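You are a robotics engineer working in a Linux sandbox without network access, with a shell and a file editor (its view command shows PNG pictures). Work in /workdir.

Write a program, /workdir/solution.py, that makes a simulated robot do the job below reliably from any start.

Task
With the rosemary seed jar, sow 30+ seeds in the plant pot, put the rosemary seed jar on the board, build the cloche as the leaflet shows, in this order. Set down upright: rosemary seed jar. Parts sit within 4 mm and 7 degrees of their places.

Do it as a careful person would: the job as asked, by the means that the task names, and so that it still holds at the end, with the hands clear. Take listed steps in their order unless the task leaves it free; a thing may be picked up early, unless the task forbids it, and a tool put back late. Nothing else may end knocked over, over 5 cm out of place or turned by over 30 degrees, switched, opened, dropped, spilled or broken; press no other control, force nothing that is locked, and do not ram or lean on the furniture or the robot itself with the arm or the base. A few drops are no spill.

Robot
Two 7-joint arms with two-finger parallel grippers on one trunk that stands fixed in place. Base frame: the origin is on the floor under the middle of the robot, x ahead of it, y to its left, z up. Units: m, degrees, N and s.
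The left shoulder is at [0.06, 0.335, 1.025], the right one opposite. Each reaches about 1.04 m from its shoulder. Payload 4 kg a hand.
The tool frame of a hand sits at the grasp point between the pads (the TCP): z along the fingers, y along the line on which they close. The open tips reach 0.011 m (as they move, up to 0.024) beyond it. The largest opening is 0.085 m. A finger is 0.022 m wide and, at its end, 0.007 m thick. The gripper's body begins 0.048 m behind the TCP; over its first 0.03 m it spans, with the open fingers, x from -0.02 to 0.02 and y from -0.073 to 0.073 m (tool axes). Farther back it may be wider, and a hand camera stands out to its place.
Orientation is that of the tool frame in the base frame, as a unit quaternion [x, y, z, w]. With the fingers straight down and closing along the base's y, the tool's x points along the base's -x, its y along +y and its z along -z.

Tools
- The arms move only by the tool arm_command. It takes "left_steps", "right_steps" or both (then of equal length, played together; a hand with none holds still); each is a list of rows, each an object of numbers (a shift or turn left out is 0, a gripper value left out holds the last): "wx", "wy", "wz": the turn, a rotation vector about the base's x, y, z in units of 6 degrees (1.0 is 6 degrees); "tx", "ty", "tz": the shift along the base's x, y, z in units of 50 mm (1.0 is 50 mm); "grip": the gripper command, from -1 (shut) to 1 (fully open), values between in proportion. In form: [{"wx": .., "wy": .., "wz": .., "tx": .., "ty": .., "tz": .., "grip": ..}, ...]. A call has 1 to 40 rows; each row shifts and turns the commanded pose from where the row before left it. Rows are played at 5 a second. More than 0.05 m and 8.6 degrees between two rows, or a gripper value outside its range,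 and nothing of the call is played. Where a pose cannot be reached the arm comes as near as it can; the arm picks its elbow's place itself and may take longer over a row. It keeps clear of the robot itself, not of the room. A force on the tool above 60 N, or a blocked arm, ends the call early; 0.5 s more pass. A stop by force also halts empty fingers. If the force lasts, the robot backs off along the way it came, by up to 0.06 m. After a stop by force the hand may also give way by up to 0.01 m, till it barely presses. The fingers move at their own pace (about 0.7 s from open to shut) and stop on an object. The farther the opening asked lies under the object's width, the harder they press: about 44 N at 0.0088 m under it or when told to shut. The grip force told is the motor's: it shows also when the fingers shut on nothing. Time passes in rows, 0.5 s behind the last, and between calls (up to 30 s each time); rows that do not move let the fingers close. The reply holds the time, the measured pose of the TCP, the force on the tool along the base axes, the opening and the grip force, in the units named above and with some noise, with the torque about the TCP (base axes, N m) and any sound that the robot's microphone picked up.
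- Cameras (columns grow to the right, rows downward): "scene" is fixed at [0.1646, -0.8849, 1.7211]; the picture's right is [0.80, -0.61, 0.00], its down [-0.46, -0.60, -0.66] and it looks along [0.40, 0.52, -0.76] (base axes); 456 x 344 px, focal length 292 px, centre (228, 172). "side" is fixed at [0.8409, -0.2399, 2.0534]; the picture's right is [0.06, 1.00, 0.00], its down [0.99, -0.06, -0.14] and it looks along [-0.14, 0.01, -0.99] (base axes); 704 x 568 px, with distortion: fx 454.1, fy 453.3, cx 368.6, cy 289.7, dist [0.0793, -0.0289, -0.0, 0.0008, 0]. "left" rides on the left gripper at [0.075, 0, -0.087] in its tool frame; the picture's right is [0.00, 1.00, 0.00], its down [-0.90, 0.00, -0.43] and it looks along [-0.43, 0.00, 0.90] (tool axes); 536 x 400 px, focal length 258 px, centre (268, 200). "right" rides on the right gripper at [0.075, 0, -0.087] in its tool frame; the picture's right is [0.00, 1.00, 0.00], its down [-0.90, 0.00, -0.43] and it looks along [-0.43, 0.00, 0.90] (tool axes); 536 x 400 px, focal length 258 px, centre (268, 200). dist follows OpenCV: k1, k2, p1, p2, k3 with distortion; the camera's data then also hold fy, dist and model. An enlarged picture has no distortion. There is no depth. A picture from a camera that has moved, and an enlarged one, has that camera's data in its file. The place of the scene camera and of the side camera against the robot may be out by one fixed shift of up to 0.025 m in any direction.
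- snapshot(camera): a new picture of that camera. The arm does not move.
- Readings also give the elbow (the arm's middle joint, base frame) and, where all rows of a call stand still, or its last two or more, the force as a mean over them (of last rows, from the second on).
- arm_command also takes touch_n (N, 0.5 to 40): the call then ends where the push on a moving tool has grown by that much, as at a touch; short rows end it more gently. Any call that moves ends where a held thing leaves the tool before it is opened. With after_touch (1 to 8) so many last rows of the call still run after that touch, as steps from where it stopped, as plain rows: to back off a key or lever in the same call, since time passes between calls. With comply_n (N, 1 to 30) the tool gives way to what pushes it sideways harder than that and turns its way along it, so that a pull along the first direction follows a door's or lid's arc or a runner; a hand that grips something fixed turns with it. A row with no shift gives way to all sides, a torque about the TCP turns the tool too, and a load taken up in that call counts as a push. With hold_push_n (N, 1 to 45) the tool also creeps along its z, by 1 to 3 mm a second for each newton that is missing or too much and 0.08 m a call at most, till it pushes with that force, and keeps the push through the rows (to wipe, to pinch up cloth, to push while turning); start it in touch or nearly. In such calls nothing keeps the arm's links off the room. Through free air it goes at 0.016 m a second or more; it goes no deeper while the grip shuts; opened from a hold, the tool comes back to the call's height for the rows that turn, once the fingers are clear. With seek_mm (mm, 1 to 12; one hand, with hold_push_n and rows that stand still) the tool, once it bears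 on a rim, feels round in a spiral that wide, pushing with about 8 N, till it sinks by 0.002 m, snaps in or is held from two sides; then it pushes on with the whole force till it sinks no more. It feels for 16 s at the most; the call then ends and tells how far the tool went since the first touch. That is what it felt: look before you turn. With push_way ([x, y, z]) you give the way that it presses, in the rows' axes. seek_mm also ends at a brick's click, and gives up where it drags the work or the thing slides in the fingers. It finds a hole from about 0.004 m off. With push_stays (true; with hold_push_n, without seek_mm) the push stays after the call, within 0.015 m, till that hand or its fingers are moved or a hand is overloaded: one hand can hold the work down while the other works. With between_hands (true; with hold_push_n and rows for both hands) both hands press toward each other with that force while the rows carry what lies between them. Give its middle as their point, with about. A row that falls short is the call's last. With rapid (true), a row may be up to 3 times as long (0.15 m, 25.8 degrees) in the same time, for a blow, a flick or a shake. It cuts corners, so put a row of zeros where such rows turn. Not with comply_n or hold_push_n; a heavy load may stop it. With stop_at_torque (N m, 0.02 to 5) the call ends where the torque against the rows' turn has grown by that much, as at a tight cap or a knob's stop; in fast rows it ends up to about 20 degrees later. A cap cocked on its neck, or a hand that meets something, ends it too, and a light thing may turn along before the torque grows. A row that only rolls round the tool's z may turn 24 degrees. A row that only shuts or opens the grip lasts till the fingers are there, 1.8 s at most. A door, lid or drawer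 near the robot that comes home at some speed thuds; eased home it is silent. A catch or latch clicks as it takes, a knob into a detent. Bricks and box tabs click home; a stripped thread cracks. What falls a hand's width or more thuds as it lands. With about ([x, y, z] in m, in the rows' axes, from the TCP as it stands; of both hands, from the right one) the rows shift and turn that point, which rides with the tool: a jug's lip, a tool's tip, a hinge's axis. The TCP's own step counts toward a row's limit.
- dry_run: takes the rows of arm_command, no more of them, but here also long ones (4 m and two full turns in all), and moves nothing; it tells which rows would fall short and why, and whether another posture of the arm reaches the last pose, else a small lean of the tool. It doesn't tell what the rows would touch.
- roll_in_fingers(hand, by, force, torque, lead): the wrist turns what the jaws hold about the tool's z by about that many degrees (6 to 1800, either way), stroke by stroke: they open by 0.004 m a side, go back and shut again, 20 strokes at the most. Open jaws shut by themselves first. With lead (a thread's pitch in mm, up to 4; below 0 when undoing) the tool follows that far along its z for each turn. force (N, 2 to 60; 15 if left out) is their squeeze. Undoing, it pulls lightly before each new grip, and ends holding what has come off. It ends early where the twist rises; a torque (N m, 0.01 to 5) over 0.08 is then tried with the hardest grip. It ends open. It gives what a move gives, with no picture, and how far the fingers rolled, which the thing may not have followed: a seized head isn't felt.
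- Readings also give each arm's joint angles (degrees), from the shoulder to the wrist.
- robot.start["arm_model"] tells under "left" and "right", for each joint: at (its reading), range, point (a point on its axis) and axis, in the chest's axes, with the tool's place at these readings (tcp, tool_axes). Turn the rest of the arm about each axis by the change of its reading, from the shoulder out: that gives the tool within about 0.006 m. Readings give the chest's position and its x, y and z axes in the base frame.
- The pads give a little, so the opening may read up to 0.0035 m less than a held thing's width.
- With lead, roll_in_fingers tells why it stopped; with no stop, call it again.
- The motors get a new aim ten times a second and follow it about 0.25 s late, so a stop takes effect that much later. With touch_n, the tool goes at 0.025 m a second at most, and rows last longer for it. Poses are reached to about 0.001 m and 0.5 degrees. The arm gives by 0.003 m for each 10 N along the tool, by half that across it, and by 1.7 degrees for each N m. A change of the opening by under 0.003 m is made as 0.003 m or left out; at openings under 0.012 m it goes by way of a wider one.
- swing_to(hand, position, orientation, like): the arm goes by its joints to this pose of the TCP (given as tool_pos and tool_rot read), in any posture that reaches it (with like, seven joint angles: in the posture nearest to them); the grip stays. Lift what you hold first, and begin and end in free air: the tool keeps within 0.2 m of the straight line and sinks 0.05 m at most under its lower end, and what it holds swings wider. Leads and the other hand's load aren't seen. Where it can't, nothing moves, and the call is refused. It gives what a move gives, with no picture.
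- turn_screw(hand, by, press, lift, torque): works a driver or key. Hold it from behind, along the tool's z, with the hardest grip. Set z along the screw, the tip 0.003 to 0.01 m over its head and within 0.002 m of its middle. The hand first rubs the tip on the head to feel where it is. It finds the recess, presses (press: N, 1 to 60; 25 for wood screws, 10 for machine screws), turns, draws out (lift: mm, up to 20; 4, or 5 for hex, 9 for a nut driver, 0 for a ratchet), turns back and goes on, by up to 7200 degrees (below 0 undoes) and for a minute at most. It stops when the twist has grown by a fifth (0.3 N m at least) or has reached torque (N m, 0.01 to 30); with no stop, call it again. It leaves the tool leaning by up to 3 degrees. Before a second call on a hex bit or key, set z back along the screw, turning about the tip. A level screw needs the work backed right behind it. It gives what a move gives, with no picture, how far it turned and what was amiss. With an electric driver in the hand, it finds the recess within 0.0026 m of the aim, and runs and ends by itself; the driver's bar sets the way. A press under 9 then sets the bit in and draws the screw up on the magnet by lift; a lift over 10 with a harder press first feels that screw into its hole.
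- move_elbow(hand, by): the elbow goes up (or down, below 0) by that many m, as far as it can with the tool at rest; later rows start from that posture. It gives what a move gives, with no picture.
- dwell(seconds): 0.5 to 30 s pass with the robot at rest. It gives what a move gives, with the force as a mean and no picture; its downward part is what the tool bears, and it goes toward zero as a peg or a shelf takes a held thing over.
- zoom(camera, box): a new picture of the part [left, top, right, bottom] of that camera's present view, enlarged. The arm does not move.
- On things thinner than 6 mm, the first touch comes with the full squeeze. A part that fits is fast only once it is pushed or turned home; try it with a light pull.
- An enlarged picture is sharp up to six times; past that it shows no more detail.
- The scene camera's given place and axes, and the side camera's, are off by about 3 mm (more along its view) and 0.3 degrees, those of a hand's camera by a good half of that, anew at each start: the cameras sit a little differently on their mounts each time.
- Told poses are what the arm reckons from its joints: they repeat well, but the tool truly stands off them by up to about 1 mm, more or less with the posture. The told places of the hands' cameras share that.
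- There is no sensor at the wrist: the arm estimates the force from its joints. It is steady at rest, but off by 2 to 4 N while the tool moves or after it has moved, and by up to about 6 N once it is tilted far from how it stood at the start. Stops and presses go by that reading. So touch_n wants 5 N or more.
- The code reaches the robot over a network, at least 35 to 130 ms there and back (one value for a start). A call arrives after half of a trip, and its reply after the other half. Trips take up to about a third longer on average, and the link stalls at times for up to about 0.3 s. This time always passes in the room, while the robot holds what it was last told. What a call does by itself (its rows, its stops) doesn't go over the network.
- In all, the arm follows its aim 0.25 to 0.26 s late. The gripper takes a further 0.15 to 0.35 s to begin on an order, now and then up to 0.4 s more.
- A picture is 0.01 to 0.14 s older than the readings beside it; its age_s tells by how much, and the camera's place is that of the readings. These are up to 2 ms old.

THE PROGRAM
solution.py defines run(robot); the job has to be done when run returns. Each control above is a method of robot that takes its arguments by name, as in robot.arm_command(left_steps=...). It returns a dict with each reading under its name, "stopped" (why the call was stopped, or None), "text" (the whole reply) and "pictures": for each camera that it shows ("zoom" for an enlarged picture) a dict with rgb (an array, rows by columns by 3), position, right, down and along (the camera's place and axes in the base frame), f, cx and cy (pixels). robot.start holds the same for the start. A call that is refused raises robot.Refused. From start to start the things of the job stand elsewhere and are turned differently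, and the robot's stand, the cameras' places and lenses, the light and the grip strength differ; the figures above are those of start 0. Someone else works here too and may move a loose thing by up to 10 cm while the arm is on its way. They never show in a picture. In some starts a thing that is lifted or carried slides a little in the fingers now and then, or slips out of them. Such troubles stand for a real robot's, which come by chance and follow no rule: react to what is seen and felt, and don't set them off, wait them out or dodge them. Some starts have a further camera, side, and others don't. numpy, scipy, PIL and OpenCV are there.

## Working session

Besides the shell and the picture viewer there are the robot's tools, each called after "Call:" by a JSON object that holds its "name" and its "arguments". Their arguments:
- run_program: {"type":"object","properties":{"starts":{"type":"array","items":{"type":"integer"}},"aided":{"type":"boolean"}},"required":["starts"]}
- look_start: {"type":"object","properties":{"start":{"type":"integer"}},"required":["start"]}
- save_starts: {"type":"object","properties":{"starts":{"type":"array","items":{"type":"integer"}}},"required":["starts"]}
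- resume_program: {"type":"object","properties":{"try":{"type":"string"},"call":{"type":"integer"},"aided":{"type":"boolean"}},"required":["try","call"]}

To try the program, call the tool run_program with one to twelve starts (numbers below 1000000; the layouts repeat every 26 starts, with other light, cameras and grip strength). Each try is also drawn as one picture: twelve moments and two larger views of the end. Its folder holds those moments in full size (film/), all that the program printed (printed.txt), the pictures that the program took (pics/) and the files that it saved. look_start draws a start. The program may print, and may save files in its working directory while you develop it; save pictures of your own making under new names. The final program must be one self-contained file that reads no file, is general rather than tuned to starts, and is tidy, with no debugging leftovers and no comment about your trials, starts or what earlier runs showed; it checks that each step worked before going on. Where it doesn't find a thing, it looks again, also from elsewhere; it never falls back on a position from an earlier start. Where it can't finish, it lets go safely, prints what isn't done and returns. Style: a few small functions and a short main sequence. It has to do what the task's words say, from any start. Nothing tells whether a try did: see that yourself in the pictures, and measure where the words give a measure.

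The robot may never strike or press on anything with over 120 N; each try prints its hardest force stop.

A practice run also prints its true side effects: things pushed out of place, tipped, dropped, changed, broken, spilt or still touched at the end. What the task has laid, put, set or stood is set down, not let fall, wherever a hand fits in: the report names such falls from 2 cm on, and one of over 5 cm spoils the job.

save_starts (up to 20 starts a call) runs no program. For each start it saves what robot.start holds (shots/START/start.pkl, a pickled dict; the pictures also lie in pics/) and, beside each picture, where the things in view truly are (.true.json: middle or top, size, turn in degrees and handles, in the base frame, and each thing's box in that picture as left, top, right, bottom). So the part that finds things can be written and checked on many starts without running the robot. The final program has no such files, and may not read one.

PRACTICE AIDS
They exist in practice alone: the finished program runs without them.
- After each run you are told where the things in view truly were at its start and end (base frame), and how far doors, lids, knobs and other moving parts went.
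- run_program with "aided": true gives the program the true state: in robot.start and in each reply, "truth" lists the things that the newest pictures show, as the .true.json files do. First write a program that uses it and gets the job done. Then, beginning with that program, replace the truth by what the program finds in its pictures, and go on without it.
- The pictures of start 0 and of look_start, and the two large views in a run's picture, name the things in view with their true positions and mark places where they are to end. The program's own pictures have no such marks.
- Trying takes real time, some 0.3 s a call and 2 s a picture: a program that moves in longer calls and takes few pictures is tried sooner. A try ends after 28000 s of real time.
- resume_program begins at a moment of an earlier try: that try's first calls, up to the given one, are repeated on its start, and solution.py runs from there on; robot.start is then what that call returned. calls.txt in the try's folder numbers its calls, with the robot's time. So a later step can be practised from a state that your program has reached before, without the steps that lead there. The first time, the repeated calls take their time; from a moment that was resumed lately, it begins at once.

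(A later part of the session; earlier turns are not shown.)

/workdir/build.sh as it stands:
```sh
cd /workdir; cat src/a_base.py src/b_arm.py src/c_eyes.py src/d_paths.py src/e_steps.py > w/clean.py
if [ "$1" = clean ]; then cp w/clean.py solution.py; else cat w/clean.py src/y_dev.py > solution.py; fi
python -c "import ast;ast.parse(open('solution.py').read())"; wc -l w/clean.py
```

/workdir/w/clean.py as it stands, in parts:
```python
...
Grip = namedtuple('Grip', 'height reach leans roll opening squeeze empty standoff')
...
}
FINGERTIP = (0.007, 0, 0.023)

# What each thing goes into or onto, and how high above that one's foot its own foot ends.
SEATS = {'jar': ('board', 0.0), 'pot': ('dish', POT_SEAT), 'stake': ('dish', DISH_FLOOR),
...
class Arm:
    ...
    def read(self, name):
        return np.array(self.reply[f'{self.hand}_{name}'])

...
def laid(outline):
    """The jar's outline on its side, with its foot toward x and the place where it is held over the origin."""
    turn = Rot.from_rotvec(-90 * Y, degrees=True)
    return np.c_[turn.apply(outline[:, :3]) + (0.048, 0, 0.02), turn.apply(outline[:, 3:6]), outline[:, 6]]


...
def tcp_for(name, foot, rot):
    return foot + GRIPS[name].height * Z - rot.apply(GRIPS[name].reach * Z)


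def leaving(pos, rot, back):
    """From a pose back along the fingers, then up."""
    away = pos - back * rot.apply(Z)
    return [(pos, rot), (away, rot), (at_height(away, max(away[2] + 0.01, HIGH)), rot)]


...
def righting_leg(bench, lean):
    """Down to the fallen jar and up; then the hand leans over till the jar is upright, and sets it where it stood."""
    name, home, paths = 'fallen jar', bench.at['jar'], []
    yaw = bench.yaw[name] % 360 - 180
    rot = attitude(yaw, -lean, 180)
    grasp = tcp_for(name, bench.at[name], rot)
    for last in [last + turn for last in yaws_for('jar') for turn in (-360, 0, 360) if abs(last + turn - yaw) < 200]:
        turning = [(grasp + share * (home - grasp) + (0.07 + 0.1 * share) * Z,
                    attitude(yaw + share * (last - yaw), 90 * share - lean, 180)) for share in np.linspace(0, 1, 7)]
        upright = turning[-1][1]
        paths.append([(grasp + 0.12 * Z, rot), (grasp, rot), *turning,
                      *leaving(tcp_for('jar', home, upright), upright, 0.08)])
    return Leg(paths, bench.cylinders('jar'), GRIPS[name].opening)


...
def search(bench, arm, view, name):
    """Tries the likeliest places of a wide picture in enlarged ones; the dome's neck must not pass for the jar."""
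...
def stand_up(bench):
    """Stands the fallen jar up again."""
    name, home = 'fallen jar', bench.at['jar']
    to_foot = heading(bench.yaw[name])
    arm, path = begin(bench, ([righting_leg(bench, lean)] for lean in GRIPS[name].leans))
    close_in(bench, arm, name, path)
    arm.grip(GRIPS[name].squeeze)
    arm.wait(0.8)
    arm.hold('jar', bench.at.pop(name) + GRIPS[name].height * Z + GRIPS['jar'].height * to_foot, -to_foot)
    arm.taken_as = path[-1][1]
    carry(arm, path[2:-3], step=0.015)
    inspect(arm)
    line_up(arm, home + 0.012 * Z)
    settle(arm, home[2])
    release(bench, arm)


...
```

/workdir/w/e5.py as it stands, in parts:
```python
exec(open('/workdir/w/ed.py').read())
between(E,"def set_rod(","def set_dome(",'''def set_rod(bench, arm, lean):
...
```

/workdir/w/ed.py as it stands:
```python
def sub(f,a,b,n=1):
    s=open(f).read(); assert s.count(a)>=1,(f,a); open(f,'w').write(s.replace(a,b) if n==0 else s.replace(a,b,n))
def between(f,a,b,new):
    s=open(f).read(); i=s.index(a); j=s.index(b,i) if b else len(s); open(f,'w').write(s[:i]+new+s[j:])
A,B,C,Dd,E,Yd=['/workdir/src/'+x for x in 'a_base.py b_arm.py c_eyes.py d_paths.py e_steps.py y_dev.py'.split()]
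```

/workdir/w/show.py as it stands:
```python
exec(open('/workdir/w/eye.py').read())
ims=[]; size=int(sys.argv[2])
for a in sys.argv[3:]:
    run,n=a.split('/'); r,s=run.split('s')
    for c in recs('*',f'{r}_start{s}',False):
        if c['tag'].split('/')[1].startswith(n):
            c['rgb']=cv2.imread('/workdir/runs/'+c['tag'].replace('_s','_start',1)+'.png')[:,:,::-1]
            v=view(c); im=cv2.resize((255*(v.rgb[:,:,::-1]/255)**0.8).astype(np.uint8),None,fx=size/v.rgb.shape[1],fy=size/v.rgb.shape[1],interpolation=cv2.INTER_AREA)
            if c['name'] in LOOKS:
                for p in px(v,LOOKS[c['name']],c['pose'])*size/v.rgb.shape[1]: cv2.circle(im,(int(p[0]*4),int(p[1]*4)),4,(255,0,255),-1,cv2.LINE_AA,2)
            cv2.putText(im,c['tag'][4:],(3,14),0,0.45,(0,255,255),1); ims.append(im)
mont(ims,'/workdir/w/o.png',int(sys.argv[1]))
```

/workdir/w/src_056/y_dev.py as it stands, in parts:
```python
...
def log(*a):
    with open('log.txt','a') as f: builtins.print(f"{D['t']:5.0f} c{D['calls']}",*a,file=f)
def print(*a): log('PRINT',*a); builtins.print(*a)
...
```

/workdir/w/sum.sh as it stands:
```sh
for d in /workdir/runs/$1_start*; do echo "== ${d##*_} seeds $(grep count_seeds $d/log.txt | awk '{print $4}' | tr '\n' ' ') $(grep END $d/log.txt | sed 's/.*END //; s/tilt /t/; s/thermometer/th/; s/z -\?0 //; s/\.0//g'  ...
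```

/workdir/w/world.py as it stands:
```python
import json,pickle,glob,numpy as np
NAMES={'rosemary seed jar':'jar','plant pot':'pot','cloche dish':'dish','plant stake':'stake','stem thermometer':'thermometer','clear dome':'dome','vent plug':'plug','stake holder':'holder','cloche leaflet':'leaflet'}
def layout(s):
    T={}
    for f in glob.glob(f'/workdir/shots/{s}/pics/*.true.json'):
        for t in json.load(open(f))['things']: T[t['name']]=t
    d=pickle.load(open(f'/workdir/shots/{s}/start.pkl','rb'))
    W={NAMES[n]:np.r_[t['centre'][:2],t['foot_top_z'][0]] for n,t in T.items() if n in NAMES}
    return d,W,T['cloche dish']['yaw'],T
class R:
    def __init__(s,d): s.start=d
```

View /workdir/runs/056_start117/film.png

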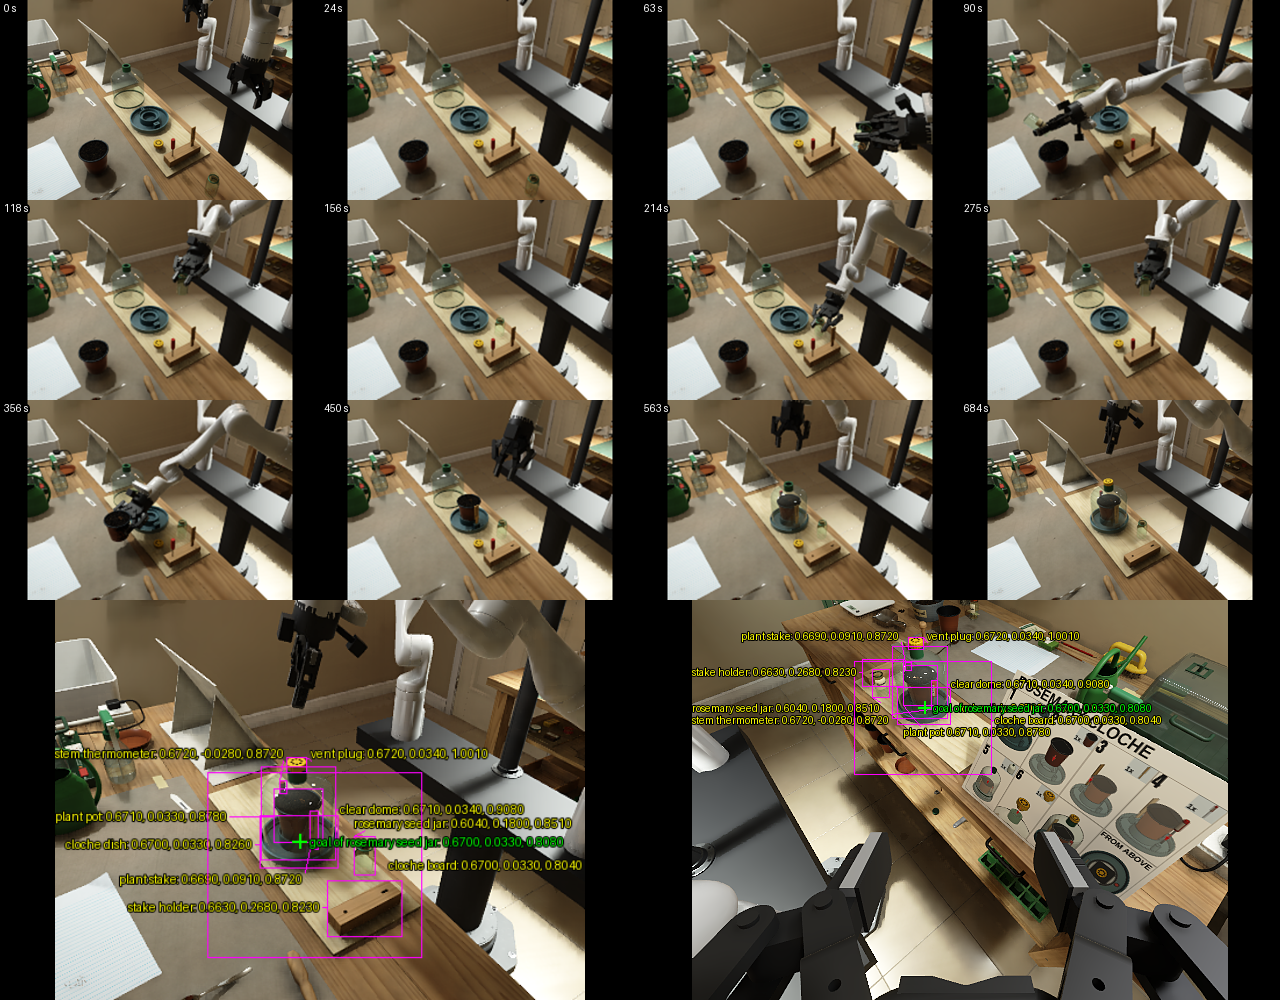

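```bash
cd /workdir; cat > w/t39.py <<'EOF'
import glob,re
n=0
for f in sorted(glob.glob('/workdir/runs/0[2-5]*/log.txt')):
    tag=f.split('/')[-2]
    if tag[:3] in('048','049','050','051','052','053','054','055'): continue
    L=open(f).read().split('\n'); out=[]; bad=False; has=False
    for l in L:
        m=re.search(r'^ *(\d+) c\d+ +(see|NOT) \d+_held-jar.* d \[(\S+) (\S+) (\S+)\].* w (\S+) f (\S+)',l)
        if m:
            has=True; z=float(m[5]); out.append(f'{m[1]}s:{z:.0f}/w{m[6]}'+('!' if m[2]=='NOT' else '')); bad|=z<-2.5
        elif 'jar has slipped' in l: out.append(l.split()[0]+'s:SLIP'); bad=True
        elif 'left the tool' in l and not any('held-pot' in x for x in L[:L.index(l)]): out.append('LEFT row'+re.search(r'row (\d+)',l)[1]+' w'+re.search(r' w (\S+)',l)[1]+(' thud' if 'thud' in l else '')); bad=True
    n+=has or bad
    if bad: print(tag,' '.join(out)[:260])
print(n)
EOF
python w/t39.py; grep -n "'jar': Grip\|'jar':.*Grip\|jar.*squeeze" w/src_0*/a_base.py | cut -c1-140
```

```text
020_start27 LEFT row1 w0.0851 LEFT row3 w0.0773
020_start28 LEFT row1 w0.0852
021_start44 LEFT row1 w0.0775
021_start47 LEFT row1 w0.0775
022_start44 LEFT row2 w0.0768
022_start47 LEFT row1 w0.0775
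022_start55 LEFT row1 w0.0853 LEFT row1 w0.0809
024_start56 LEFT row1 w0.0752
026_start53 LEFT row1 w0.0752
026_start56 LEFT row1 w0.0752
026_start63 LEFT row3 w0.073
027_start70 LEFT row3 w0.0736
030_start69 LEFT row1 w0.0772
034_start74 66s:0/w39.2 84s:-0/w39.2 120s:0/w38.8 127s:-3/w38.0 138s:0/w38.0 142s:-0/w38.0
034_start76 75s:0/w39.7 95s:-0/w39.7 131s:0/w39.7 140s:-0/w39.7 151s:-0/w39.7 157s:0/w39.7 LEFT row1 w0.0771
035_start88 60s:0/w38.9 78s:-0/w38.4 114s:0/w38.4 122s:-0/w38.4 133s:-4/w38.0 140s:0/w38.0
035_start90 64s:0/w38.4 83s:-0/w38.4 120s:0/w38.4 126s:-3/w38.0 137s:-3/w38.0 144s:0/w38.0
036_start68 LEFT row1 w0.0773
036_start69 LEFT row1 w0.0744
037_start74 LEFT row1 w0.0768
045_start100 64s:0/w39.2 81s:-0/w38.8 116s:-6/w38.0 125s:-0/w38.0 134s:-3/w38.0 141s:0/w38.0
045_start93 61s:0/w39.5 80s:-0/w39.5 116s:0/w39.5 125s:0/w39.5 136s:-0/w39.5 141s:0/w39.5 LEFT row1 w0.0851
045_start94 77s:0/w38.7 98s:-0/w38.5 133s:-4/w38.0 144s:-0/w38.0 154s:0/w38.0 161s:0/w38.0
045_start98 80s:1/w39.2 98s:-1/w39.2 134s:-0/w39.2 146s:-0/w39.2 157s:0/w39.2 163s:0/w39.2 LEFT row1 w0.0773
047_start107 71s:0/w38.9 LEFT row10 w0.034 75s:SLIP
056_start116 64s:-0/w38.5 LEFT row8 w0.0331 68s:SLIP 141s:0/w39.2 161s:-0/w39.2 197s:0/w39.2 203s:0/w39.2 213s:0/w39.2 220s:-0/w39.2
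056_start117 57s:-10/w38.5 74s:-4/w38.1 109s:-1/w38.1 119s:0/w38.1 LEFT row19 w0.0319 thud 124s:SLIP 217s:0/w39.2 232s:-0/w39.2 268s:-0/w38.7 276s:0/w38.7 287s:-0/w38.7 293s:-0/w38.7
056_start121 70s:-0/w39.2 87s:0/w39.2 123s:-0/w38.8 131s:-0/w38.4 140s:-1/w37.9 145s:-1/w37.9 LEFT row1 w0.0771
056_start123 68s:-0/w38.4 89s:-3/w38.4 126s:-0/w38.4 138s:-0/w38.4 148s:0/w38.4 154s:-0/w38.4
056_start125 69s:-0/w39.5 88s:-0/w39.5 125s:-0/w39.5 132s:0/w39.5 141s:-0/w39.5 147s:0/w39.5 LEFT row1 w0.0772
66
w/src_019/a_base.py:31:    'jar': Grip(0.048, 0.0, (70,), 180, 0.085, 0.034, 0.09),
w/src_021/a_base.py:32:    'jar': Grip(0.048, 0.0, (70,), 180, 0.085, 0.034, 0.036, 0.09),
w/src_023/a_base.py:32:    'jar': Grip(0.048, 0.0, (70,), 180, 0.085, 0.034, 0.036, 0.09),
w/src_026/a_base.py:32:    'jar': Grip(0.048, 0.0, (70,), 180, 0.085, 0.034, 0.036, 0.09),
w/src_034/a_base.py:32:    'jar': Grip(0.048, 0.0, (70,), 180, 0.085, 0.034, 0.036, 0.09),
w/src_045/a_base.py:33:    'jar': Grip(0.048, 0.0, (70,), 180, 0.085, 0.034, 0.036, 0.09),
w/src_056/a_base.py:33:    'jar': Grip(0.048, 0.0, (70,), 180, 0.085, 0.034, 0.036, 0.09),
```

```bash
cd /workdir; cat > w/t40.py <<'EOF'
import glob,re,collections
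for name in ('pot','dome','plug','thermometer','stake'):
    n=0; print('==',name)
    for f in sorted(glob.glob('/workdir/runs/0[3-5]*/log.txt')):
        tag=f.split('/')[-2]
        if tag[:3] in('053','054','055') or tag[:3]<'034': continue
        out=[]; bad=False
        for l in open(f):
            m=re.search(r'^ *(\d+) c\d+ +(see|NOT) \d+_held-'+name+r'.* d \[(\S+) (\S+) (\S+)\].* w (\S+) f (\S+)',l)
            if m: z=float(m[5]); out.append(f'{z:.0f}'+('!' if m[2]=='NOT' else '')); bad|=z<-2.9
            elif name+' has slipped' in l: out.append('SLIP'); bad=True
        n+=bool(out)
        if bad: print(tag.replace('start',''),' '.join(out)[:70],end=' | ')
    print('\nof',n)
EOF
python w/t40.py; grep -E "jar|PRINT|stop" runs/056_start116/log.txt | sed -n '7,14p' | cut -c1-170;  grep -E "held-dome|PRINT|stop.*left the" runs/056_start120/log.txt runs/056_start123/log.txt | cut -c1-190 | cut -d: -f2- | head -16
```

```text
== pot
035_79 -10! -17 0 -0 1 | 036_68 -6 -4 -0 -1 0 | 036_69 -4 -5 -0 -0 0 | 038_74 -1 -3! -20! | 038_75 -1 9! -20! | 056_121 -6 -3 0 1 | 056_123 0 -10! -20 5 0 3 | 056_125 1 -4 -2 -0 6 | 
of 62
== dome
056_120 0 SLIP -0 -0 | 056_123 -0 SLIP -0 0 | 
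of 45
== plug
034_81 0 -5 0 | 056_123 -0 -4 0 | 
of 45
== thermometer
035_87 3 -4 4 | 035_89 2 -4 0 | 045_102 3 -3 0 | 
of 45
== stake
045_94 0 SLIP 0 0 0 | 056_124 SLIP 0 0 0 | 
of 45
   64 c33   see 016_held-jar 0.61 0.98 d [0.3 -1.8 -0.1] err [-0.4 -0.9 -1.3] tilt 1.2/0 w 38.5 f 18.0
   66 c34 stop: stopped in row 8 (left hand): the held thing left the tool;  F [-1.4, -0.6, 2.1] w 0.0331 []
   68 c35 PRINT Setback: the jar has slipped.
   94 c46   see 019_jar-from-afar 0.72 0.57 d [-0.6 0.5 0.0] err [0.4 1.5 -0.7] 
  126 c50   see 020_jar 0.68 0.99 d [0.9 -0.9 0.0] err [1.4 0.6 -0.7] 
  130 c52   see 021_jar 0.66 0.93 d [-0.2 -1.0 -0.6] err [1.2 -0.4 -1.3] 
  132 c54   see 022_jar 0.68 0.89 d [0.2 0.0 -0.1] err [1.4 -0.4 -1.4] 
  134 c56   see 023_jar 0.68 0.93 d [-0.4 0.4 0.3] err [0.9 -0.0 -1.1] 
  258 c116 stop: stopped in row 17 (right hand): the held thing left the tool F [0.0, 0.3, 5.3] w 0.0775 []
  424 c205   see 059_held-dome 0.59 0.99 d [0.1 0.6 0.3] err [-0.9 -0.5 0.1] tilt 0.3/0 w 37.6 f 32.2
  428 c206 stop: stopped in row 10 (right hand): the held thing left the tool F [1.4, -0.8, -0.6] w 0.0281 ['heard: thud']
  429 c207 PRINT Setback: the dome has slipped.
  485 c233   see 067_held-dome 0.63 0.98 d [0.9 -0.6 -0.1] err [1.3 -0.4 -0.7] tilt 0.2/0 w 37.6 f 34.5
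  494 c237   see 068_held-dome 0.55 0.94 d [-0.1 -0.4 -0.2] err [0.9 0.4 -0.3] tilt 0.1/0 w 37.6 f 34.3
  559 c272   see 077_held-dome 0.47 0.48 d [-0.4 0.1 -1.2] err [0.1 0.1 -2.0] 
  583 c286 PRINT Done: the seeds are sown, the jar is on the board and the cloche is built.
  250 c107 stop: stopped in row 27 (right hand): the held thing left the tool F [-0.2, 0.2, 3.7] w 0.0772 []
  453 c211   see 061_held-dome 0.53 0.71 d [0.0 -0.8 -0.2] err [-0.3 -1.3 -0.1] tilt 0.5/0 w 37.6 f 30.0
  455 c212 stop: stopped in row 7 (right hand): the held thing left the tool; F [0.3, -1.3, -1.8] w 0.0276 []
  457 c213 PRINT Setback: the dome has slipped.
  507 c238   see 069_held-dome 0.52 0.67 d [0.4 -1.1 -0.0] err [0.1 -0.8 -0.1] tilt 0.3/0 w 37.6 f 29.1
  516 c242   see 070_held-dome 0.52 0.68 d [-0.3 -0.7 0.1] err [-0.2 -1.0 0.1] tilt 0.2/0 w 37.6 f 28.9
  598 c278   see 079_held-dome 0.40 0.31 d [-1.5 1.0 2.1] err [-1.5 0.3 0.9] 
  624 c292 PRINT Done: the seeds are sown, the jar is on the board and the cloche is built.
```

```bash
cd /workdir; for s in 123 121 125; do echo == $s; grep -E "held-pot|_pot|stop|lower|sits|bring" runs/056_start$s/log.txt | awk '/held-pot/{f=1} f{print} /sits \(.pot/{exit}' | cut -c1-170; done; grep -E "held-pot" runs/035_start79/log.txt | cut -c1-150; python w/show.py 4 330 $(ls runs/056_start123/*held-pot.png | head -4 | sed 's/.*\/\([0-9]*\)_held.*/056s123\/\1/')
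```

```text
== 123
  231 c104   see 031_held-pot 0.76 1.00 d [1.4 -0.5 0.2] err [0.1 -0.1 0.5] tilt 0.3/0 w 77.6 f 4.3
  250 c107 stop: stopped in row 27 (right hand): the held thing left the tool F [-0.2, 0.2, 3.7] w 0.0772 []
  251 c109   NOT 032_held-pot 0.35 0.78 d [-6.6 1.1 -10.0] err [-7.1 6.8 12.7] tilt 8.6/5 w 77.2 f 3.9
  251 c110   see 033_held-pot 0.61 1.00 d [7.3 -1.1 -20.0] err [3.7 -0.8 2.7] tilt 4.7/5 w 77.2 f 3.9
  257 c113   see 034_held-pot 0.70 1.00 d [12.7 -6.1 5.1] err [2.7 -0.2 6.8] tilt 5.0/7 w 77.2 f 3.3
  257 c113 bring_over ('y-12 l70', ['r1'])
  262 c119   see 036_held-pot 0.76 1.00 d [0.9 0.1 0.5] err [1.5 0.2 1.1] tilt 3.2/2 w 77.2 f 2.9
  271 c123 lower (False, 'foot 0.8317 aim 0.8300', [0.0, 0.7, 4.6])
  271 c124   see 037_held-pot 0.76 1.00 d [0.3 0.2 2.6] err [0.9 0.2 -0.6] tilt 0.7/0 w 76.8 f 3.0
  278 c128   see 038_pot 0.82 1.00 d [-1.0 0.8 0.4] err [0.1 0.8 0.4] squash 0.046 
  278 c128 sits ('pot', True)
== 121
  219 c99   see 031_held-pot 0.76 0.96 d [4.9 -2.6 -5.8] err [2.4 -1.6 1.0] tilt 1.4/1 w 77.1 f 1.3
  240 c104   see 032_held-pot 0.77 1.00 d [-3.1 1.6 -2.8] err [1.8 -0.7 3.1] tilt 3.3/3 w 77.1 f 1.6
  240 c104 bring_over ('y-12 l68', ['r1'])
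  244 c110   see 034_held-pot 0.75 0.99 d [-0.9 -0.7 0.5] err [0.8 -0.8 1.1] tilt 0.7/1 w 77.1 f 1.2
  253 c115 stop: stopped in row 17 (right hand): the force on the tool change F [0.9, -2.0, 1.0] w 0.0756 []
  253 c115 lower (True, 'foot 0.8338 aim 0.8300', [0.9, -2.0, 1.0])
  253 c116   see 035_held-pot 0.78 1.00 d [1.8 -0.1 0.7] err [1.8 0.0 -0.6] tilt 1.0/0 w 75.6 f 7.3
  259 c120   see 036_pot 0.88 0.99 d [0.4 0.3 0.8] err [1.0 0.2 0.8] squash 0.057 
  259 c120 sits ('pot', True)
== 125
  212 c102   see 031_held-pot 0.77 1.00 d [4.0 -1.0 1.2] err [-0.4 -0.1 0.9] tilt 0.4/0 w 77.2 f 0.9
  214 c104   see 032_held-pot 0.78 1.00 d [-1.2 0.3 -4.0] err [0.9 0.2 4.0] tilt 2.4/3 w 77.2 f 0.8
  238 c110   see 033_held-pot 0.79 1.00 d [-5.1 0.2 -2.5] err [1.1 -0.1 6.1] tilt 4.6/5 w 77.2 f 1.2
  238 c110 bring_over ('y-12 l72', ['r0'])
  242 c116   see 035_held-pot 0.76 1.00 d [-1.6 0.2 -0.0] err [-0.1 -0.1 1.7] tilt 1.1/1 w 77.2 f 1.4
  252 c121 lower (False, 'foot 0.8304 aim 0.8300', [1.6, 2.6, 0.2])
  252 c122   see 036_held-pot 0.78 1.00 d [-1.8 0.7 6.0] err [-0.9 0.8 1.4] tilt 0.8/0 w 77.2 f 1.3
  257 c126   see 037_pot 0.82 1.00 d [0.9 -1.0 -0.2] err [1.1 0.5 -0.2] squash 0.036 
  257 c126 sits ('pot', True)
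  180 c95   NOT 030_held-pot 0.23 0.71 d [-17.7 -5.7 -10.0] err [-4.4 1.9 17.7] tilt 11.4/11 w 79.6 f 9.0
  180 c96   see 031_held-pot 0.77 0.99 d [-9.5 -0.7 -17.4] err [4.5 -1.1 10.3] tilt 8.4/10 w 79.6 f 9.0
  189 c100   see 032_held-pot 0.76 0.99 d [-0.3 -0.4 0.3] err [3.2 0.4 1.8] tilt 0.5/2 w 79.6 f 8.3
  194 c114   see 039_held-pot 0.77 1.00 d [0.2 0.1 -0.0] err [3.4 0.1 0.3] tilt 0.4/1 w 79.6 f 8.6
  206 c120   see 040_held-pot 0.78 1.00 d [2.7 0.1 0.7] err [4.1 0.7 -1.1] tilt 1.9/0 w 79.2 f 8.1
```

View /workdir/w/o.png

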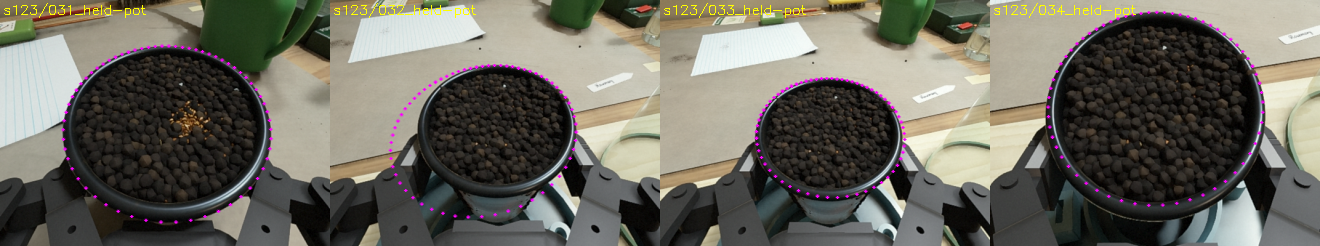

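```bash
cd /workdir; grep -hE "begin.* l(5|20)'|lower|held-jar" runs/055_start*/log.txt runs/054_start10[69]/log.txt | grep -E -A3 " l5'" | cut -c1-150 | head -40; cat w/plantest.py | head -40; grep -n "0\.048" src/*.py
```

```text
  143 c91 begin ('left', 'y115 l5', ['linf', 'rinf', 'l10', 'rinf', 'r0'])
  165 c111   see 048_held-jar 0.62 0.95 d [-0.3 0.3 0.9] err [0.5 0.5 0.9] tilt 0.8/1 w 38.3 f 23.3
  173 c113 lower (True, 'foot 0.8005 aim 0.7951', [2.5, 0.6, 1.3])
  173 c114   see 049_held-jar 0.64 0.99 d [0.0 0.1 -0.0] err [0.8 -0.1 0.5] tilt 0.2/1 w 38.3 f 22.9
--
  171 c94 begin ('left', 'y90 l5', ['l10', 'rinf', 'l6', 'rinf', 'r1'])
  194 c114   see 049_held-jar 0.65 1.00 d [-0.4 1.0 2.0] err [-0.0 -0.8 0.3] tilt 1.6/1 w 38.4 f 19.5
  203 c117 lower (True, 'foot 0.8003 aim 0.7958', [1.1, 3.4, 6.4])
  203 c118   see 050_held-jar 0.62 0.95 d [0.3 -0.2 -0.2] err [0.2 -0.9 0.1] tilt 0.1/0 w 38.4 f 19.3
--
  168 c94 begin ('left', 'y66 l5', ['l167', 'rinf', 'l5', 'rinf', 'r1'])
  192 c114   see 049_held-jar 0.60 1.00 d [1.0 -3.4 -1.0] err [-0.0 -0.7 2.6] tilt 4.9/5 w 38.4 f 17.8
  202 c119 lower (True, 'foot 0.8000 aim 0.7952', [0.8, -4.8, 3.9])
  202 c120   see 050_held-jar 0.59 1.00 d [-0.1 -0.1 -0.0] err [-0.1 -1.2 0.0] tilt 0.3/0 w 38.4 f 18.6
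  371 c215 begin ('left', 'y-163 l5', ['l15', 'rinf', 'l9', 'rinf'])
  395 c235   see 096_held-jar 0.58 0.98 d [0.2 -0.6 1.3] err [0.8 -1.6 -0.4] tilt 1.1/1 w 38.8 f 18.1
  405 c240 lower (True, 'foot 0.7998 aim 0.7952', [1.0, -5.4, 4.5])
  405 c241   see 097_held-jar 0.56 1.00 d [-1.1 0.9 0.6] err [0.3 -0.5 0.4] tilt 1.1/0 w 38.8 f 18.0
  159 c95 begin ('left', 'y-156 l5', ['linf', 'rinf', 'l5', 'rinf', 'r1'])
  183 c115   see 050_held-jar 0.64 0.88 d [-0.9 0.7 0.0] err [0.8 -0.2 0.6] tilt 1.4/1 w 38.4 f 29.6
  194 c120 lower (True, 'foot 0.8000 aim 0.7951', [-0.4, 0.1, 4.6])
  194 c121   see 051_held-jar 0.69 0.93 d [-0.0 -0.2 0.0] err [1.0 -0.2 -0.0] tilt 0.4/0 w 38.4 f 29.2
  340 c215 begin ('left', 'y132 l5', ['l9', 'rinf', 'l4', 'rinf'])
  363 c235   see 096_held-jar 0.64 0.95 d [-1.9 2.4 1.9] err [0.4 -0.5 0.2] tilt 0.9/0 w 38.9 f 26.2
  374 c240 lower (True, 'foot 0.8003 aim 0.7952', [-1.5, 0.4, 4.0])
  374 c241   see 097_held-jar 0.68 1.00 d [-0.0 0.2 0.1] err [1.0 0.7 0.3] tilt 0.3/1 w 38.9 f 26.3
  177 c106 begin ('left', 'y-170 l5', ['linf', 'rinf', 'l13', 'rinf'])
  202 c126   see 056_held-jar 0.62 0.96 d [0.3 0.3 -0.1] err [1.2 -0.9 -0.3] tilt 0.8/0 w 39.3 f 16.7
  210 c128 lower (True, 'foot 0.8004 aim 0.7959', [0.1, 0.4, -1.0])
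  210 c129   see 057_held-jar 0.61 0.95 d [-0.5 1.1 -0.1] err [1.2 -0.4 0.4] tilt 0.7/1 w 39.3 f 17.0
--
  312 c207 begin ('left', 'y-171 l5', ['linf', 'rinf', 'l7', 'rinf', 'r0'])
  337 c227   see 092_held-jar 0.60 1.00 d [0.1 1.7 -0.5] err [0.3 -1.8 0.2] tilt 0.3/0 w 39.4 f 17.7
  347 c232 lower (True, 'foot 0.8007 aim 0.7963', [0.7, -1.0, -1.1])
  347 c233   see 093_held-jar 0.67 0.99 d [-0.2 0.0 0.2] err [0.1 -2.0 0.9] tilt 0.4/0 w 39.4 f 18.1
import sys,time; sys.path.insert(0,'/workdir/w')
exec(''.join(open(f'/workdir/src/{n}.py').read() for n in('a_base','b_arm','d_paths')))
from world import *
np.set_printoptions(linewidth=200,suppress=True)
def desc(r):
    e=r.as_euler('ZYZ',degrees=True); return f'y{e[0]:.0f}/l{180-e[1]:.0f}'
def bench(s):
    d,W,yaw,T=layout(s); b=Bench(R(d)); b.at=W; b.yaw=yaw
    W.setdefault('holder',W['dish']-0.235*heading(yaw)); W['leaflet']=at_height(W['dish']-0.306*Y,0.8); return b
def parts(arm,q,path,leg):
    out=[]
    for pose in path:
        c,q=path_cost(arm,q[None],[[pose]],leg); q=q[0]; m=arm.solve(q[None],pose[0],pose[1],1)[1]
        out.append(np.r_[posture_costs(arm,q[None],m,leg).T[0],-clearance(*arm.balls(q[None],hand_balls(leg.opening)),leg.cylinders).min()*1000])
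    return np.max(out,0),q
def job(s,names):
    b=bench(s); line=f'{s:2d}'
    for name in GRIPS:
        if name in names:
            t=time.process_time(); ways=[]
            for lean in GRIPS[name].leans:
                f=fetch_leg(b,name); f=f._replace(paths=[p for p in f.paths if abs(180-p[0][1].as_euler('ZYZ',degrees=True)[1]-lean)<1])
                legs=[f]+[pour_leg(b)]*(name=='jar')+[place_leg(b,name,lean)]
                ways+=[(best_way(a,legs,True),a,legs) for a in b.arms]
            (c,q,p),arm,legs=min(ways,key=lambda w:w[0][0]); t=time.process_time()-t
            P,q=parts(arm,q,p,legs[0]); txt=desc(p[0][1])
            for k in range(1,len(legs)):
                arm.reply=dict(arm.reply,**{arm.hand+'_joint angles':np.degrees(q)}); _,_,p=best_way(arm,legs[k:],False); P2,q=parts(arm,q,p,legs[k]); P=np.maximum(P,P2)
            arm.reply=arm.robot.start
            line+=f' |{name[:4]} {c:.0f} {arm.hand[0]} {txt}>{desc(p[0][1])[:-4]} g{-P[4]:.0f} j{P[1]:.0f} w{P[2]:.0f} m{P[3]:.0f}'
        b.at[name]=b.seats(name)[0] if name!='jar' or 'jar' not in names else at_height(p[1][0],BOARD)
    print(line,flush=True)
if __name__=='__main__':
    for s in map(int,sys.argv[2:]): job(s,sys.argv[1].split(','))
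src/a_base.py:33:    'jar': Grip(0.048, 0.0, (70,), 180, 0.085, 0.034, 0.036, 0.09),
src/c_eyes.py:34:    return np.c_[turn.apply(outline[:, :3]) + (0.048, 0, 0.02), turn.apply(outline[:, 3:6]), outline[:, 6]]
```

```bash
cd /workdir; python - <<'EOF'
exec(open('/workdir/w/ed.py').read())
sub(A,"'jar': Grip(0.048,","'jar': Grip(0.040,")
sub(A,"FINGERTIP = (0.007, 0, 0.023)\n","FINGERTIP = (0.007, 0, 0.023)\nJAR_WAIST = 0.048  # how far from its foot a fallen jar is taken\n")
sub(C,"with its foot toward x and the place where it is held over the origin.","with its foot toward x and its waist over the origin.")
sub(C,"+ (0.048, 0, 0.02)","+ (JAR_WAIST, 0, 0.02)")
sub(Dd,"*leaving(tcp_for('jar', home, upright), upright, 0.08)])","*leaving(home + JAR_WAIST * Z, upright, 0.08)])")
sub(E,"GRIPS['jar'].height * to_foot","JAR_WAIST * to_foot")
EOF
sh build.sh; awk 'length>120' w/clean.py
```

```text
1243 w/clean.py
```

Call:
{"name": "run_program", "arguments": {"starts": [117,107,116,100,127,128,129,130], "aided": true}}

```text
start 117: the program ran to its end; ended at 483 s after 258 calls; force stops 0; side effects: none; picture: runs/057_start117/film.png
truly, at the start (base frame, m): rosemary seed jar middle [0.669, 0.433, 0.843], turned -89.0 degrees; plant pot middle [0.948, 0.147, 0.846], turned 90.0 degrees; board top [0.67, 0.033, 0.808], turned -88.0 degrees; cloche dish middle [0.67, 0.033, 0.826], turned -88.0 degrees; plant stake middle [0.618, 0.265, 0.869], turned -88.0 degrees; stem thermometer middle [0.711, 0.272, 0.869], turned -88.0 degrees; clear dome middle [0.676, -0.162, 0.901], turned -88.0 degrees; vent plug middle [0.716, 0.185, 0.82], turned -88.0 degrees; stake holder middle [0.663, 0.268, 0.823], turned -88.0 degrees; wooden dibber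 middle [0.835, 0.351, 0.813], turned 82.0 degrees; cloche board middle [0.67, 0.033, 0.804], turned -88.0 degrees
truly, at the end (base frame, m): rosemary seed jar middle [0.604, 0.181, 0.851], turned 16.0 degrees; plant pot middle [0.67, 0.033, 0.878], turned 102.0 degrees; board top [0.67, 0.033, 0.808], turned -88.0 degrees; cloche dish middle [0.671, 0.033, 0.826], turned -88.0 degrees; plant stake middle [0.669, 0.091, 0.872], turned -89.0 degrees; stem thermometer middle [0.673, -0.028, 0.872], turned -99.0 degrees; clear dome middle [0.671, 0.033, 0.908], turned -76.0 degrees; vent plug middle [0.671, 0.032, 1.001], turned -76.0 degrees; cloche board middle [0.67, 0.033, 0.804], turned -88.0 degrees; stake holder middle [0.663, 0.268, 0.823], turned -88.0 degrees
truly, parts that move: seed drawer slides from 0 (shut) to 300 (open) mm: 0 at the start, 0 to 0 on the way, 0 at the end; label drawer slides from 0 (shut) to 300 (open) mm: 0 at the start, 0 to 0 on the way, 0 at the end; mister nozzle turns from 0 (shut) to 90 (open) degrees: 90 at the start, 90 to 90 on the way, 90 at the end; mister trigger turns from 0 (shut) to 20 (open) degrees: -0 at the start, -0 to -0 on the way, -0 at the end
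Done: the seeds are sown, the jar is on the board and the cloche is built.

start 107: the program ran to its end; ended at 562 s after 295 calls; force stops 0; side effects: none; picture: runs/057_start107/film.png
truly, at the start (base frame, m): rosemary seed jar middle [0.65, 0.39, 0.843], turned -87.0 degrees; plant pot middle [0.877, -0.103, 0.846], turned -118.0 degrees; board top [0.616, 0.029, 0.808], turned -91.0 degrees; cloche dish middle [0.616, 0.029, 0.826], turned -91.0 degrees; plant stake middle [0.577, 0.263, 0.869], turned -91.0 degrees; stem thermometer middle [0.67, 0.265, 0.869], turned -91.0 degrees; clear dome middle [0.612, -0.166, 0.901], turned -91.0 degrees; vent plug middle [0.67, 0.178, 0.82], turned -91.0 degrees; cloche leaflet middle [0.619, -0.483, 0.933], turned -91.0 degrees; stake holder middle [0.622, 0.264, 0.823], turned -91.0 degrees; cloche board middle [0.616, 0.029, 0.804], turned -91.0 degrees; wooden dibber middle [0.785, 0.351, 0.813], turned 82.0 degrees
truly, at the end (base frame, m): rosemary seed jar middle [0.562, 0.184, 0.851], turned -9.0 degrees; plant pot middle [0.616, 0.031, 0.878], turned -121.0 degrees; board top [0.617, 0.029, 0.808], turned -91.0 degrees; cloche dish middle [0.617, 0.029, 0.826], turned -91.0 degrees; plant stake middle [0.618, 0.088, 0.872], turned -91.0 degrees; stem thermometer middle [0.617, -0.033, 0.872], turned -138.0 degrees; clear dome middle [0.617, 0.03, 0.908], turned -55.0 degrees; vent plug middle [0.617, 0.029, 1.001], turned -103.0 degrees; cloche board middle [0.617, 0.029, 0.804], turned -91.0 degrees; stake holder middle [0.622, 0.264, 0.823], turned -91.0 degrees
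truly, parts that move: seed drawer slides from 0 (shut) to 300 (open) mm: 0 at the start, 0 to 0 on the way, 0 at the end; kitchen scale tare button slides from 0 (shut) to 2 (open) mm: -0 at the start, -0 to -0 on the way, -0 at the end; mister nozzle turns from 0 (shut) to 90 (open) degrees: 90 at the start, 90 to 90 on the way, 90 at the end; mister trigger turns from 0 (shut) to 20 (open) degrees: -0 at the start, -0 to -0 on the way, -0 at the end; propagator switch turns from -12 (shut) to 12 (open) degrees: -12 at the start, -12 to -12 on the way, -12 at the end; label drawer slides from 0 (shut) to 300 (open) mm: 0 at the start, 0 to 0 on the way, 0 at the end
Setback: the plug is not where it was.
Done: the seeds are sown, the jar is on the board and the cloche is built.

start 116: the program ran to its end; ended at 467 s after 262 calls; force stops 0; side effects: none; picture: runs/057_start116/film.png
truly, at the start (base frame, m): rosemary seed jar middle [0.584, 0.381, 0.843], turned -92.0 degrees; plant pot middle [0.786, -0.075, 0.846], turned -175.0 degrees; board top [0.563, 0.021, 0.808], turned 89.0 degrees; cloche dish middle [0.563, 0.021, 0.826], turned 89.0 degrees; plant stake middle [0.602, -0.217, 0.869], turned 89.0 degrees; stem thermometer middle [0.514, -0.216, 0.869], turned 88.0 degrees; clear dome middle [0.568, 0.216, 0.901], turned 89.0 degrees; vent plug middle [0.509, -0.127, 0.82], turned 89.0 degrees; stake holder middle [0.557, -0.214, 0.823], turned 89.0 degrees; cloche board middle [0.563, 0.021, 0.804], turned 89.0 degrees; wooden dibber middle [0.735, 0.301, 0.813], turned 82.0 degrees; label drawer middle [0.621, 0.0, 0.689], slid to 0.0 (shut 0.0, open 0.3); plant label middle [0.745, -0.3, 0.804], turned -80.0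 degrees
truly, at the end (base frame, m): rosemary seed jar middle [0.58, -0.13, 0.851], turned -68.0 degrees; plant pot middle [0.565, 0.023, 0.878], turned -164.0 degrees; board top [0.563, 0.021, 0.808], turned 89.0 degrees; cloche dish middle [0.563, 0.021, 0.826], turned 89.0 degrees; plant stake middle [0.562, -0.038, 0.872], turned 88.0 degrees; stem thermometer middle [0.568, 0.082, 0.872], turned 140.0 degrees; clear dome middle [0.563, 0.02, 0.908], turned 74.0 degrees; vent plug middle [0.563, 0.02, 1.001], turned 113.0 degrees; cloche board middle [0.563, 0.021, 0.804], turned 89.0 degrees; stake holder middle [0.557, -0.214, 0.823], turned 89.0 degrees
truly, parts that move: label drawer slides from 0 (shut) to 300 (open) mm: 0 at the start, 0 to 0 on the way, 0 at the end; seed drawer slides from 0 (shut) to 300 (open) mm: 0 at the start, 0 to 0 on the way, 0 at the end; kitchen scale tare button slides from 0 (shut) to 2 (open) mm: -0 at the start, -0 to -0 on the way, -0 at the end; mister nozzle turns from 0 (shut) to 90 (open) degrees: 90 at the start, 90 to 90 on the way, 90 at the end; mister trigger turns from 0 (shut) to 20 (open) degrees: -0 at the start, -0 to -0 on the way, -0 at the end; cloth drawer slides from 0 (shut) to 300 (open) mm: 0 at the start, 0 to 0 on the way, 0 at the end
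Done: the seeds are sown, the jar is on the board and the cloche is built.

start 100: the program ran to its end; ended at 477 s after 252 calls; force stops 0; side effects: none; picture: runs/057_start100/film.png
truly, at the start (base frame, m): rosemary seed jar middle [0.585, 0.297, 0.843], turned -85.0 degrees; plant pot middle [0.781, -0.086, 0.846], turned -79.0 degrees; board top [0.56, -0.088, 0.808], turned -88.0 degrees; cloche dish middle [0.56, -0.088, 0.826], turned -88.0 degrees; plant stake middle [0.506, 0.143, 0.869], turned -88.0 degrees; stem thermometer middle [0.599, 0.151, 0.869], turned -88.0 degrees; clear dome middle [0.567, -0.283, 0.901], turned -88.0 degrees; vent plug middle [0.604, 0.063, 0.82], turned -88.0 degrees; cloche board middle [0.56, -0.088, 0.804], turned -88.0 degrees; stake holder middle [0.551, 0.146, 0.823], turned -88.0 degrees
truly, at the end (base frame, m): rosemary seed jar middle [0.492, 0.061, 0.851], turned -2.0 degrees; plant pot middle [0.559, -0.089, 0.878], turned -67.0 degrees; board top [0.56, -0.088, 0.808], turned -88.0 degrees; cloche dish middle [0.56, -0.089, 0.826], turned -88.0 degrees; plant stake middle [0.558, -0.03, 0.872], turned -89.0 degrees; stem thermometer middle [0.565, -0.15, 0.872], turned -133.0 degrees; clear dome middle [0.561, -0.088, 0.908], turned -52.0 degrees; vent plug middle [0.562, -0.088, 1.001], turned -88.0 degrees; cloche board middle [0.56, -0.088, 0.804], turned -88.0 degrees; stake holder middle [0.551, 0.147, 0.823], turned -88.0 degrees; cloche leaflet middle [0.55, -0.612, 0.933], turned -91.0 degrees
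truly, parts that move: seed drawer slides from 0 (shut) to 300 (open) mm: 0 at the start, 0 to 0 on the way, 0 at the end; kitchen scale tare button slides from 0 (shut) to 2 (open) mm: -0 at the start, -0 to -0 on the way, -0 at the end; label drawer slides from 0 (shut) to 300 (open) mm: 0 at the start, 0 to 0 on the way, 0 at the end; mister nozzle turns from 0 (shut) to 90 (open) degrees: 90 at the start, 90 to 90 on the way, 90 at the end; mister trigger turns from 0 (shut) to 20 (open) degrees: -0 at the start, -0 to -0 on the way, -0 at the end
Done: the seeds are sown, the jar is on the board and the cloche is built.

start 127: the program ran to its end; ended at 491 s after 274 calls; force stops 0; side effects: none; picture: runs/057_start127/film.png
truly, at the start (base frame, m): rosemary seed jar middle [0.661, 0.225, 0.843], turned -88.0 degrees; plant pot middle [0.828, -0.019, 0.846], turned -112.0 degrees; board top [0.609, -0.117, 0.808], turned -91.0 degrees; cloche dish middle [0.609, -0.117, 0.826], turned -91.0 degrees; plant stake middle [0.567, 0.117, 0.869], turned -91.0 degrees; stem thermometer middle [0.66, 0.12, 0.869], turned -91.0 degrees; clear dome middle [0.606, -0.312, 0.901], turned -91.0 degrees; vent plug middle [0.661, 0.033, 0.82], turned -91.0 degrees; cloche board middle [0.609, -0.117, 0.804], turned -91.0 degrees
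truly, at the end (base frame, m): rosemary seed jar middle [0.549, 0.025, 0.851], turned -81.0 degrees; plant pot middle [0.609, -0.117, 0.878], turned -112.0 degrees; board top [0.609, -0.117, 0.808], turned -91.0 degrees; cloche dish middle [0.609, -0.117, 0.826], turned -91.0 degrees; plant stake middle [0.61, -0.058, 0.872], turned -91.0 degrees; stem thermometer middle [0.606, -0.177, 0.872], turned -104.0 degrees; clear dome middle [0.611, -0.116, 0.908], turned -79.0 degrees; vent plug middle [0.611, -0.116, 1.001], turned -67.0 degrees; cloche board middle [0.609, -0.117, 0.804], turned -91.0 degrees; stake holder middle [0.612, 0.119, 0.823], turned -90.0 degrees
truly, parts that move: seed drawer slides from 0 (shut) to 300 (open) mm: 0 at the start, 0 to 0 on the way, 0 at the end; label drawer slides from 0 (shut) to 300 (open) mm: 0 at the start, 0 to 0 on the way, 0 at the end; mister nozzle turns from 0 (shut) to 90 (open) degrees: 90 at the start, 90 to 90 on the way, 90 at the end; mister trigger turns from 0 (shut) to 20 (open) degrees: -0 at the start, -0 to -0 on the way, -0 at the end
Done: the seeds are sown, the jar is on the board and the cloche is built.

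start 128: the program ran to its end; ended at 532 s after 265 calls; force stops 0; side effects: none; picture: runs/057_start128/film.png
truly, at the start (base frame, m): rosemary seed jar middle [0.662, 0.254, 0.843], turned -90.0 degrees; plant pot middle [0.936, -0.184, 0.846], turned 101.0 degrees; board top [0.613, -0.103, 0.808], turned -90.0 degrees; cloche dish middle [0.613, -0.103, 0.826], turned -90.0 degrees; plant stake middle [0.569, 0.13, 0.869], turned -90.0 degrees; stem thermometer middle [0.661, 0.134, 0.869], turned -90.0 degrees; clear dome middle [0.612, -0.298, 0.901], turned -90.0 degrees; vent plug middle [0.663, 0.047, 0.82], turned -90.0 degrees; cloche board middle [0.613, -0.103, 0.804], turned -90.0 degrees
truly, at the end (base frame, m): rosemary seed jar middle [0.553, 0.035, 0.851], turned -86.0 degrees; plant pot middle [0.614, -0.102, 0.878], turned 101.0 degrees; board top [0.613, -0.103, 0.808], turned -90.0 degrees; cloche dish middle [0.613, -0.104, 0.826], turned -90.0 degrees; plant stake middle [0.613, -0.045, 0.872], turned -90.0 degrees; stem thermometer middle [0.61, -0.165, 0.872], turned -135.0 degrees; clear dome middle [0.612, -0.104, 0.908], turned -54.0 degrees; vent plug middle [0.613, -0.104, 1.001], turned -78.0 degrees; cloche board middle [0.613, -0.103, 0.804], turned -90.0 degrees; stake holder middle [0.614, 0.131, 0.823], turned -90.0 degrees
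truly, parts that move: seed drawer slides from 0 (shut) to 300 (open) mm: 0 at the start, 0 to 0 on the way, 0 at the end; label drawer slides from 0 (shut) to 300 (open) mm: 0 at the start, 0 to 0 on the way, 0 at the end; mister nozzle turns from 0 (shut) to 90 (open) degrees: 90 at the start, 90 to 90 on the way, 90 at the end; mister trigger turns from 0 (shut) to 20 (open) degrees: -0 at the start, -0 to -0 on the way, -0 at the end; meter needle turns from -47 (shut) to 47 (open) degrees: -45 at the start, -45 to -45 on the way, -45 at the end
Done: the seeds are sown, the jar is on the board and the cloche is built.

start 129: the program ran to its end; ended at 474 s after 258 calls; force stops 0; side effects: none; picture: runs/057_start129/film.png
truly, at the start (base frame, m): rosemary seed jar middle [0.733, 0.283, 0.843], turned -94.0 degrees; plant pot middle [0.899, -0.053, 0.846], turned 94.0 degrees; board top [0.653, -0.102, 0.808], turned 95.0 degrees; cloche dish middle [0.653, -0.102, 0.826], turned 95.0 degrees; plant stake middle [0.717, -0.335, 0.869], turned 95.0 degrees; stem thermometer middle [0.629, -0.343, 0.869], turned 94.0 degrees; clear dome middle [0.637, 0.092, 0.901], turned 95.0 degrees; vent plug middle [0.615, -0.256, 0.82], turned 95.0 degrees; cloche board middle [0.653, -0.102, 0.804], turned 95.0 degrees; stake holder middle [0.671, -0.336, 0.823], turned 95.0 degrees
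truly, at the end (base frame, m): rosemary seed jar middle [0.704, -0.25, 0.851], turned -130.0 degrees; plant pot middle [0.653, -0.102, 0.878], turned 103.0 degrees; board top [0.653, -0.102, 0.808], turned 95.0 degrees; cloche dish middle [0.653, -0.102, 0.826], turned 95.0 degrees; plant stake middle [0.657, -0.161, 0.872], turned 95.0 degrees; stem thermometer middle [0.65, -0.041, 0.872], turned 134.0 degrees; clear dome middle [0.652, -0.101, 0.908], turned 71.0 degrees; vent plug middle [0.653, -0.101, 1.001], turned 107.0 degrees; cloche board middle [0.653, -0.102, 0.804], turned 95.0 degrees; stake holder middle [0.672, -0.336, 0.823], turned 95.0 degrees
truly, parts that move: seed drawer slides from 0 (shut) to 300 (open) mm: 0 at the start, 0 to 0 on the way, 0 at the end; kitchen scale tare button slides from 0 (shut) to 2 (open) mm: -0 at the start, -0 to -0 on the way, -0 at the end; label drawer slides from 0 (shut) to 300 (open) mm: 0 at the start, 0 to 0 on the way, 0 at the end; mister nozzle turns from 0 (shut) to 90 (open) degrees: 90 at the start, 90 to 90 on the way, 90 at the end; mister trigger turns from 0 (shut) to 20 (open) degrees: -0 at the start, -0 to -0 on the way, -0 at the end; cloth drawer slides from 0 (shut) to 300 (open) mm: 0 at the start, 0 to 0 on the way, 0 at the end
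Done: the seeds are sown, the jar is on the board and the cloche is built.

start 130: the program ran to its end; ended at 508 s after 256 calls; force stops 0; side effects: none; picture: runs/057_start130/film.png
truly, at the start (base frame, m): rosemary seed jar middle [0.697, 0.279, 0.843], turned -76.0 degrees; plant pot middle [0.924, -0.106, 0.846], turned 79.0 degrees; board top [0.656, -0.09, 0.808], turned -92.0 degrees; cloche dish middle [0.656, -0.09, 0.826], turned -92.0 degrees; plant stake middle [0.618, 0.144, 0.869], turned -92.0 degrees; stem thermometer middle [0.711, 0.146, 0.869], turned -92.0 degrees; clear dome middle [0.65, -0.285, 0.901], turned -92.0 degrees; vent plug middle [0.711, 0.058, 0.82], turned -92.0 degrees; stake holder middle [0.663, 0.145, 0.823], turned -92.0 degrees
truly, at the end (base frame, m): rosemary seed jar middle [0.599, 0.049, 0.851], turned -96.0 degrees; plant pot middle [0.657, -0.089, 0.878], turned 80.0 degrees; board top [0.656, -0.09, 0.808], turned -92.0 degrees; cloche dish middle [0.657, -0.091, 0.826], turned -92.0 degrees; plant stake middle [0.659, -0.032, 0.872], turned -92.0 degrees; stem thermometer middle [0.657, -0.152, 0.872], turned -137.0 degrees; clear dome middle [0.658, -0.091, 0.908], turned -68.0 degrees; vent plug middle [0.658, -0.092, 1.001], turned -104.0 degrees; cloche board middle [0.656, -0.09, 0.804], turned -92.0 degrees; stake holder middle [0.664, 0.145, 0.823], turned -92.0 degrees
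truly, parts that move: seed drawer slides from 0 (shut) to 300 (open) mm: 0 at the start, 0 to 0 on the way, 0 at the end; label drawer slides from 0 (shut) to 300 (open) mm: 0 at the start, 0 to 0 on the way, 0 at the end; kitchen scale tare button slides from 0 (shut) to 2 (open) mm: -0 at the start, -0 to -0 on the way, -0 at the end; mister nozzle turns from 0 (shut) to 90 (open) degrees: 90 at the start, 90 to 90 on the way, 90 at the end; mister trigger turns from 0 (shut) to 20 (open) degrees: -0 at the start, -0 to -0 on the way, -0 at the end
Done: the seeds are sown, the jar is on the board and the cloche is built.
```

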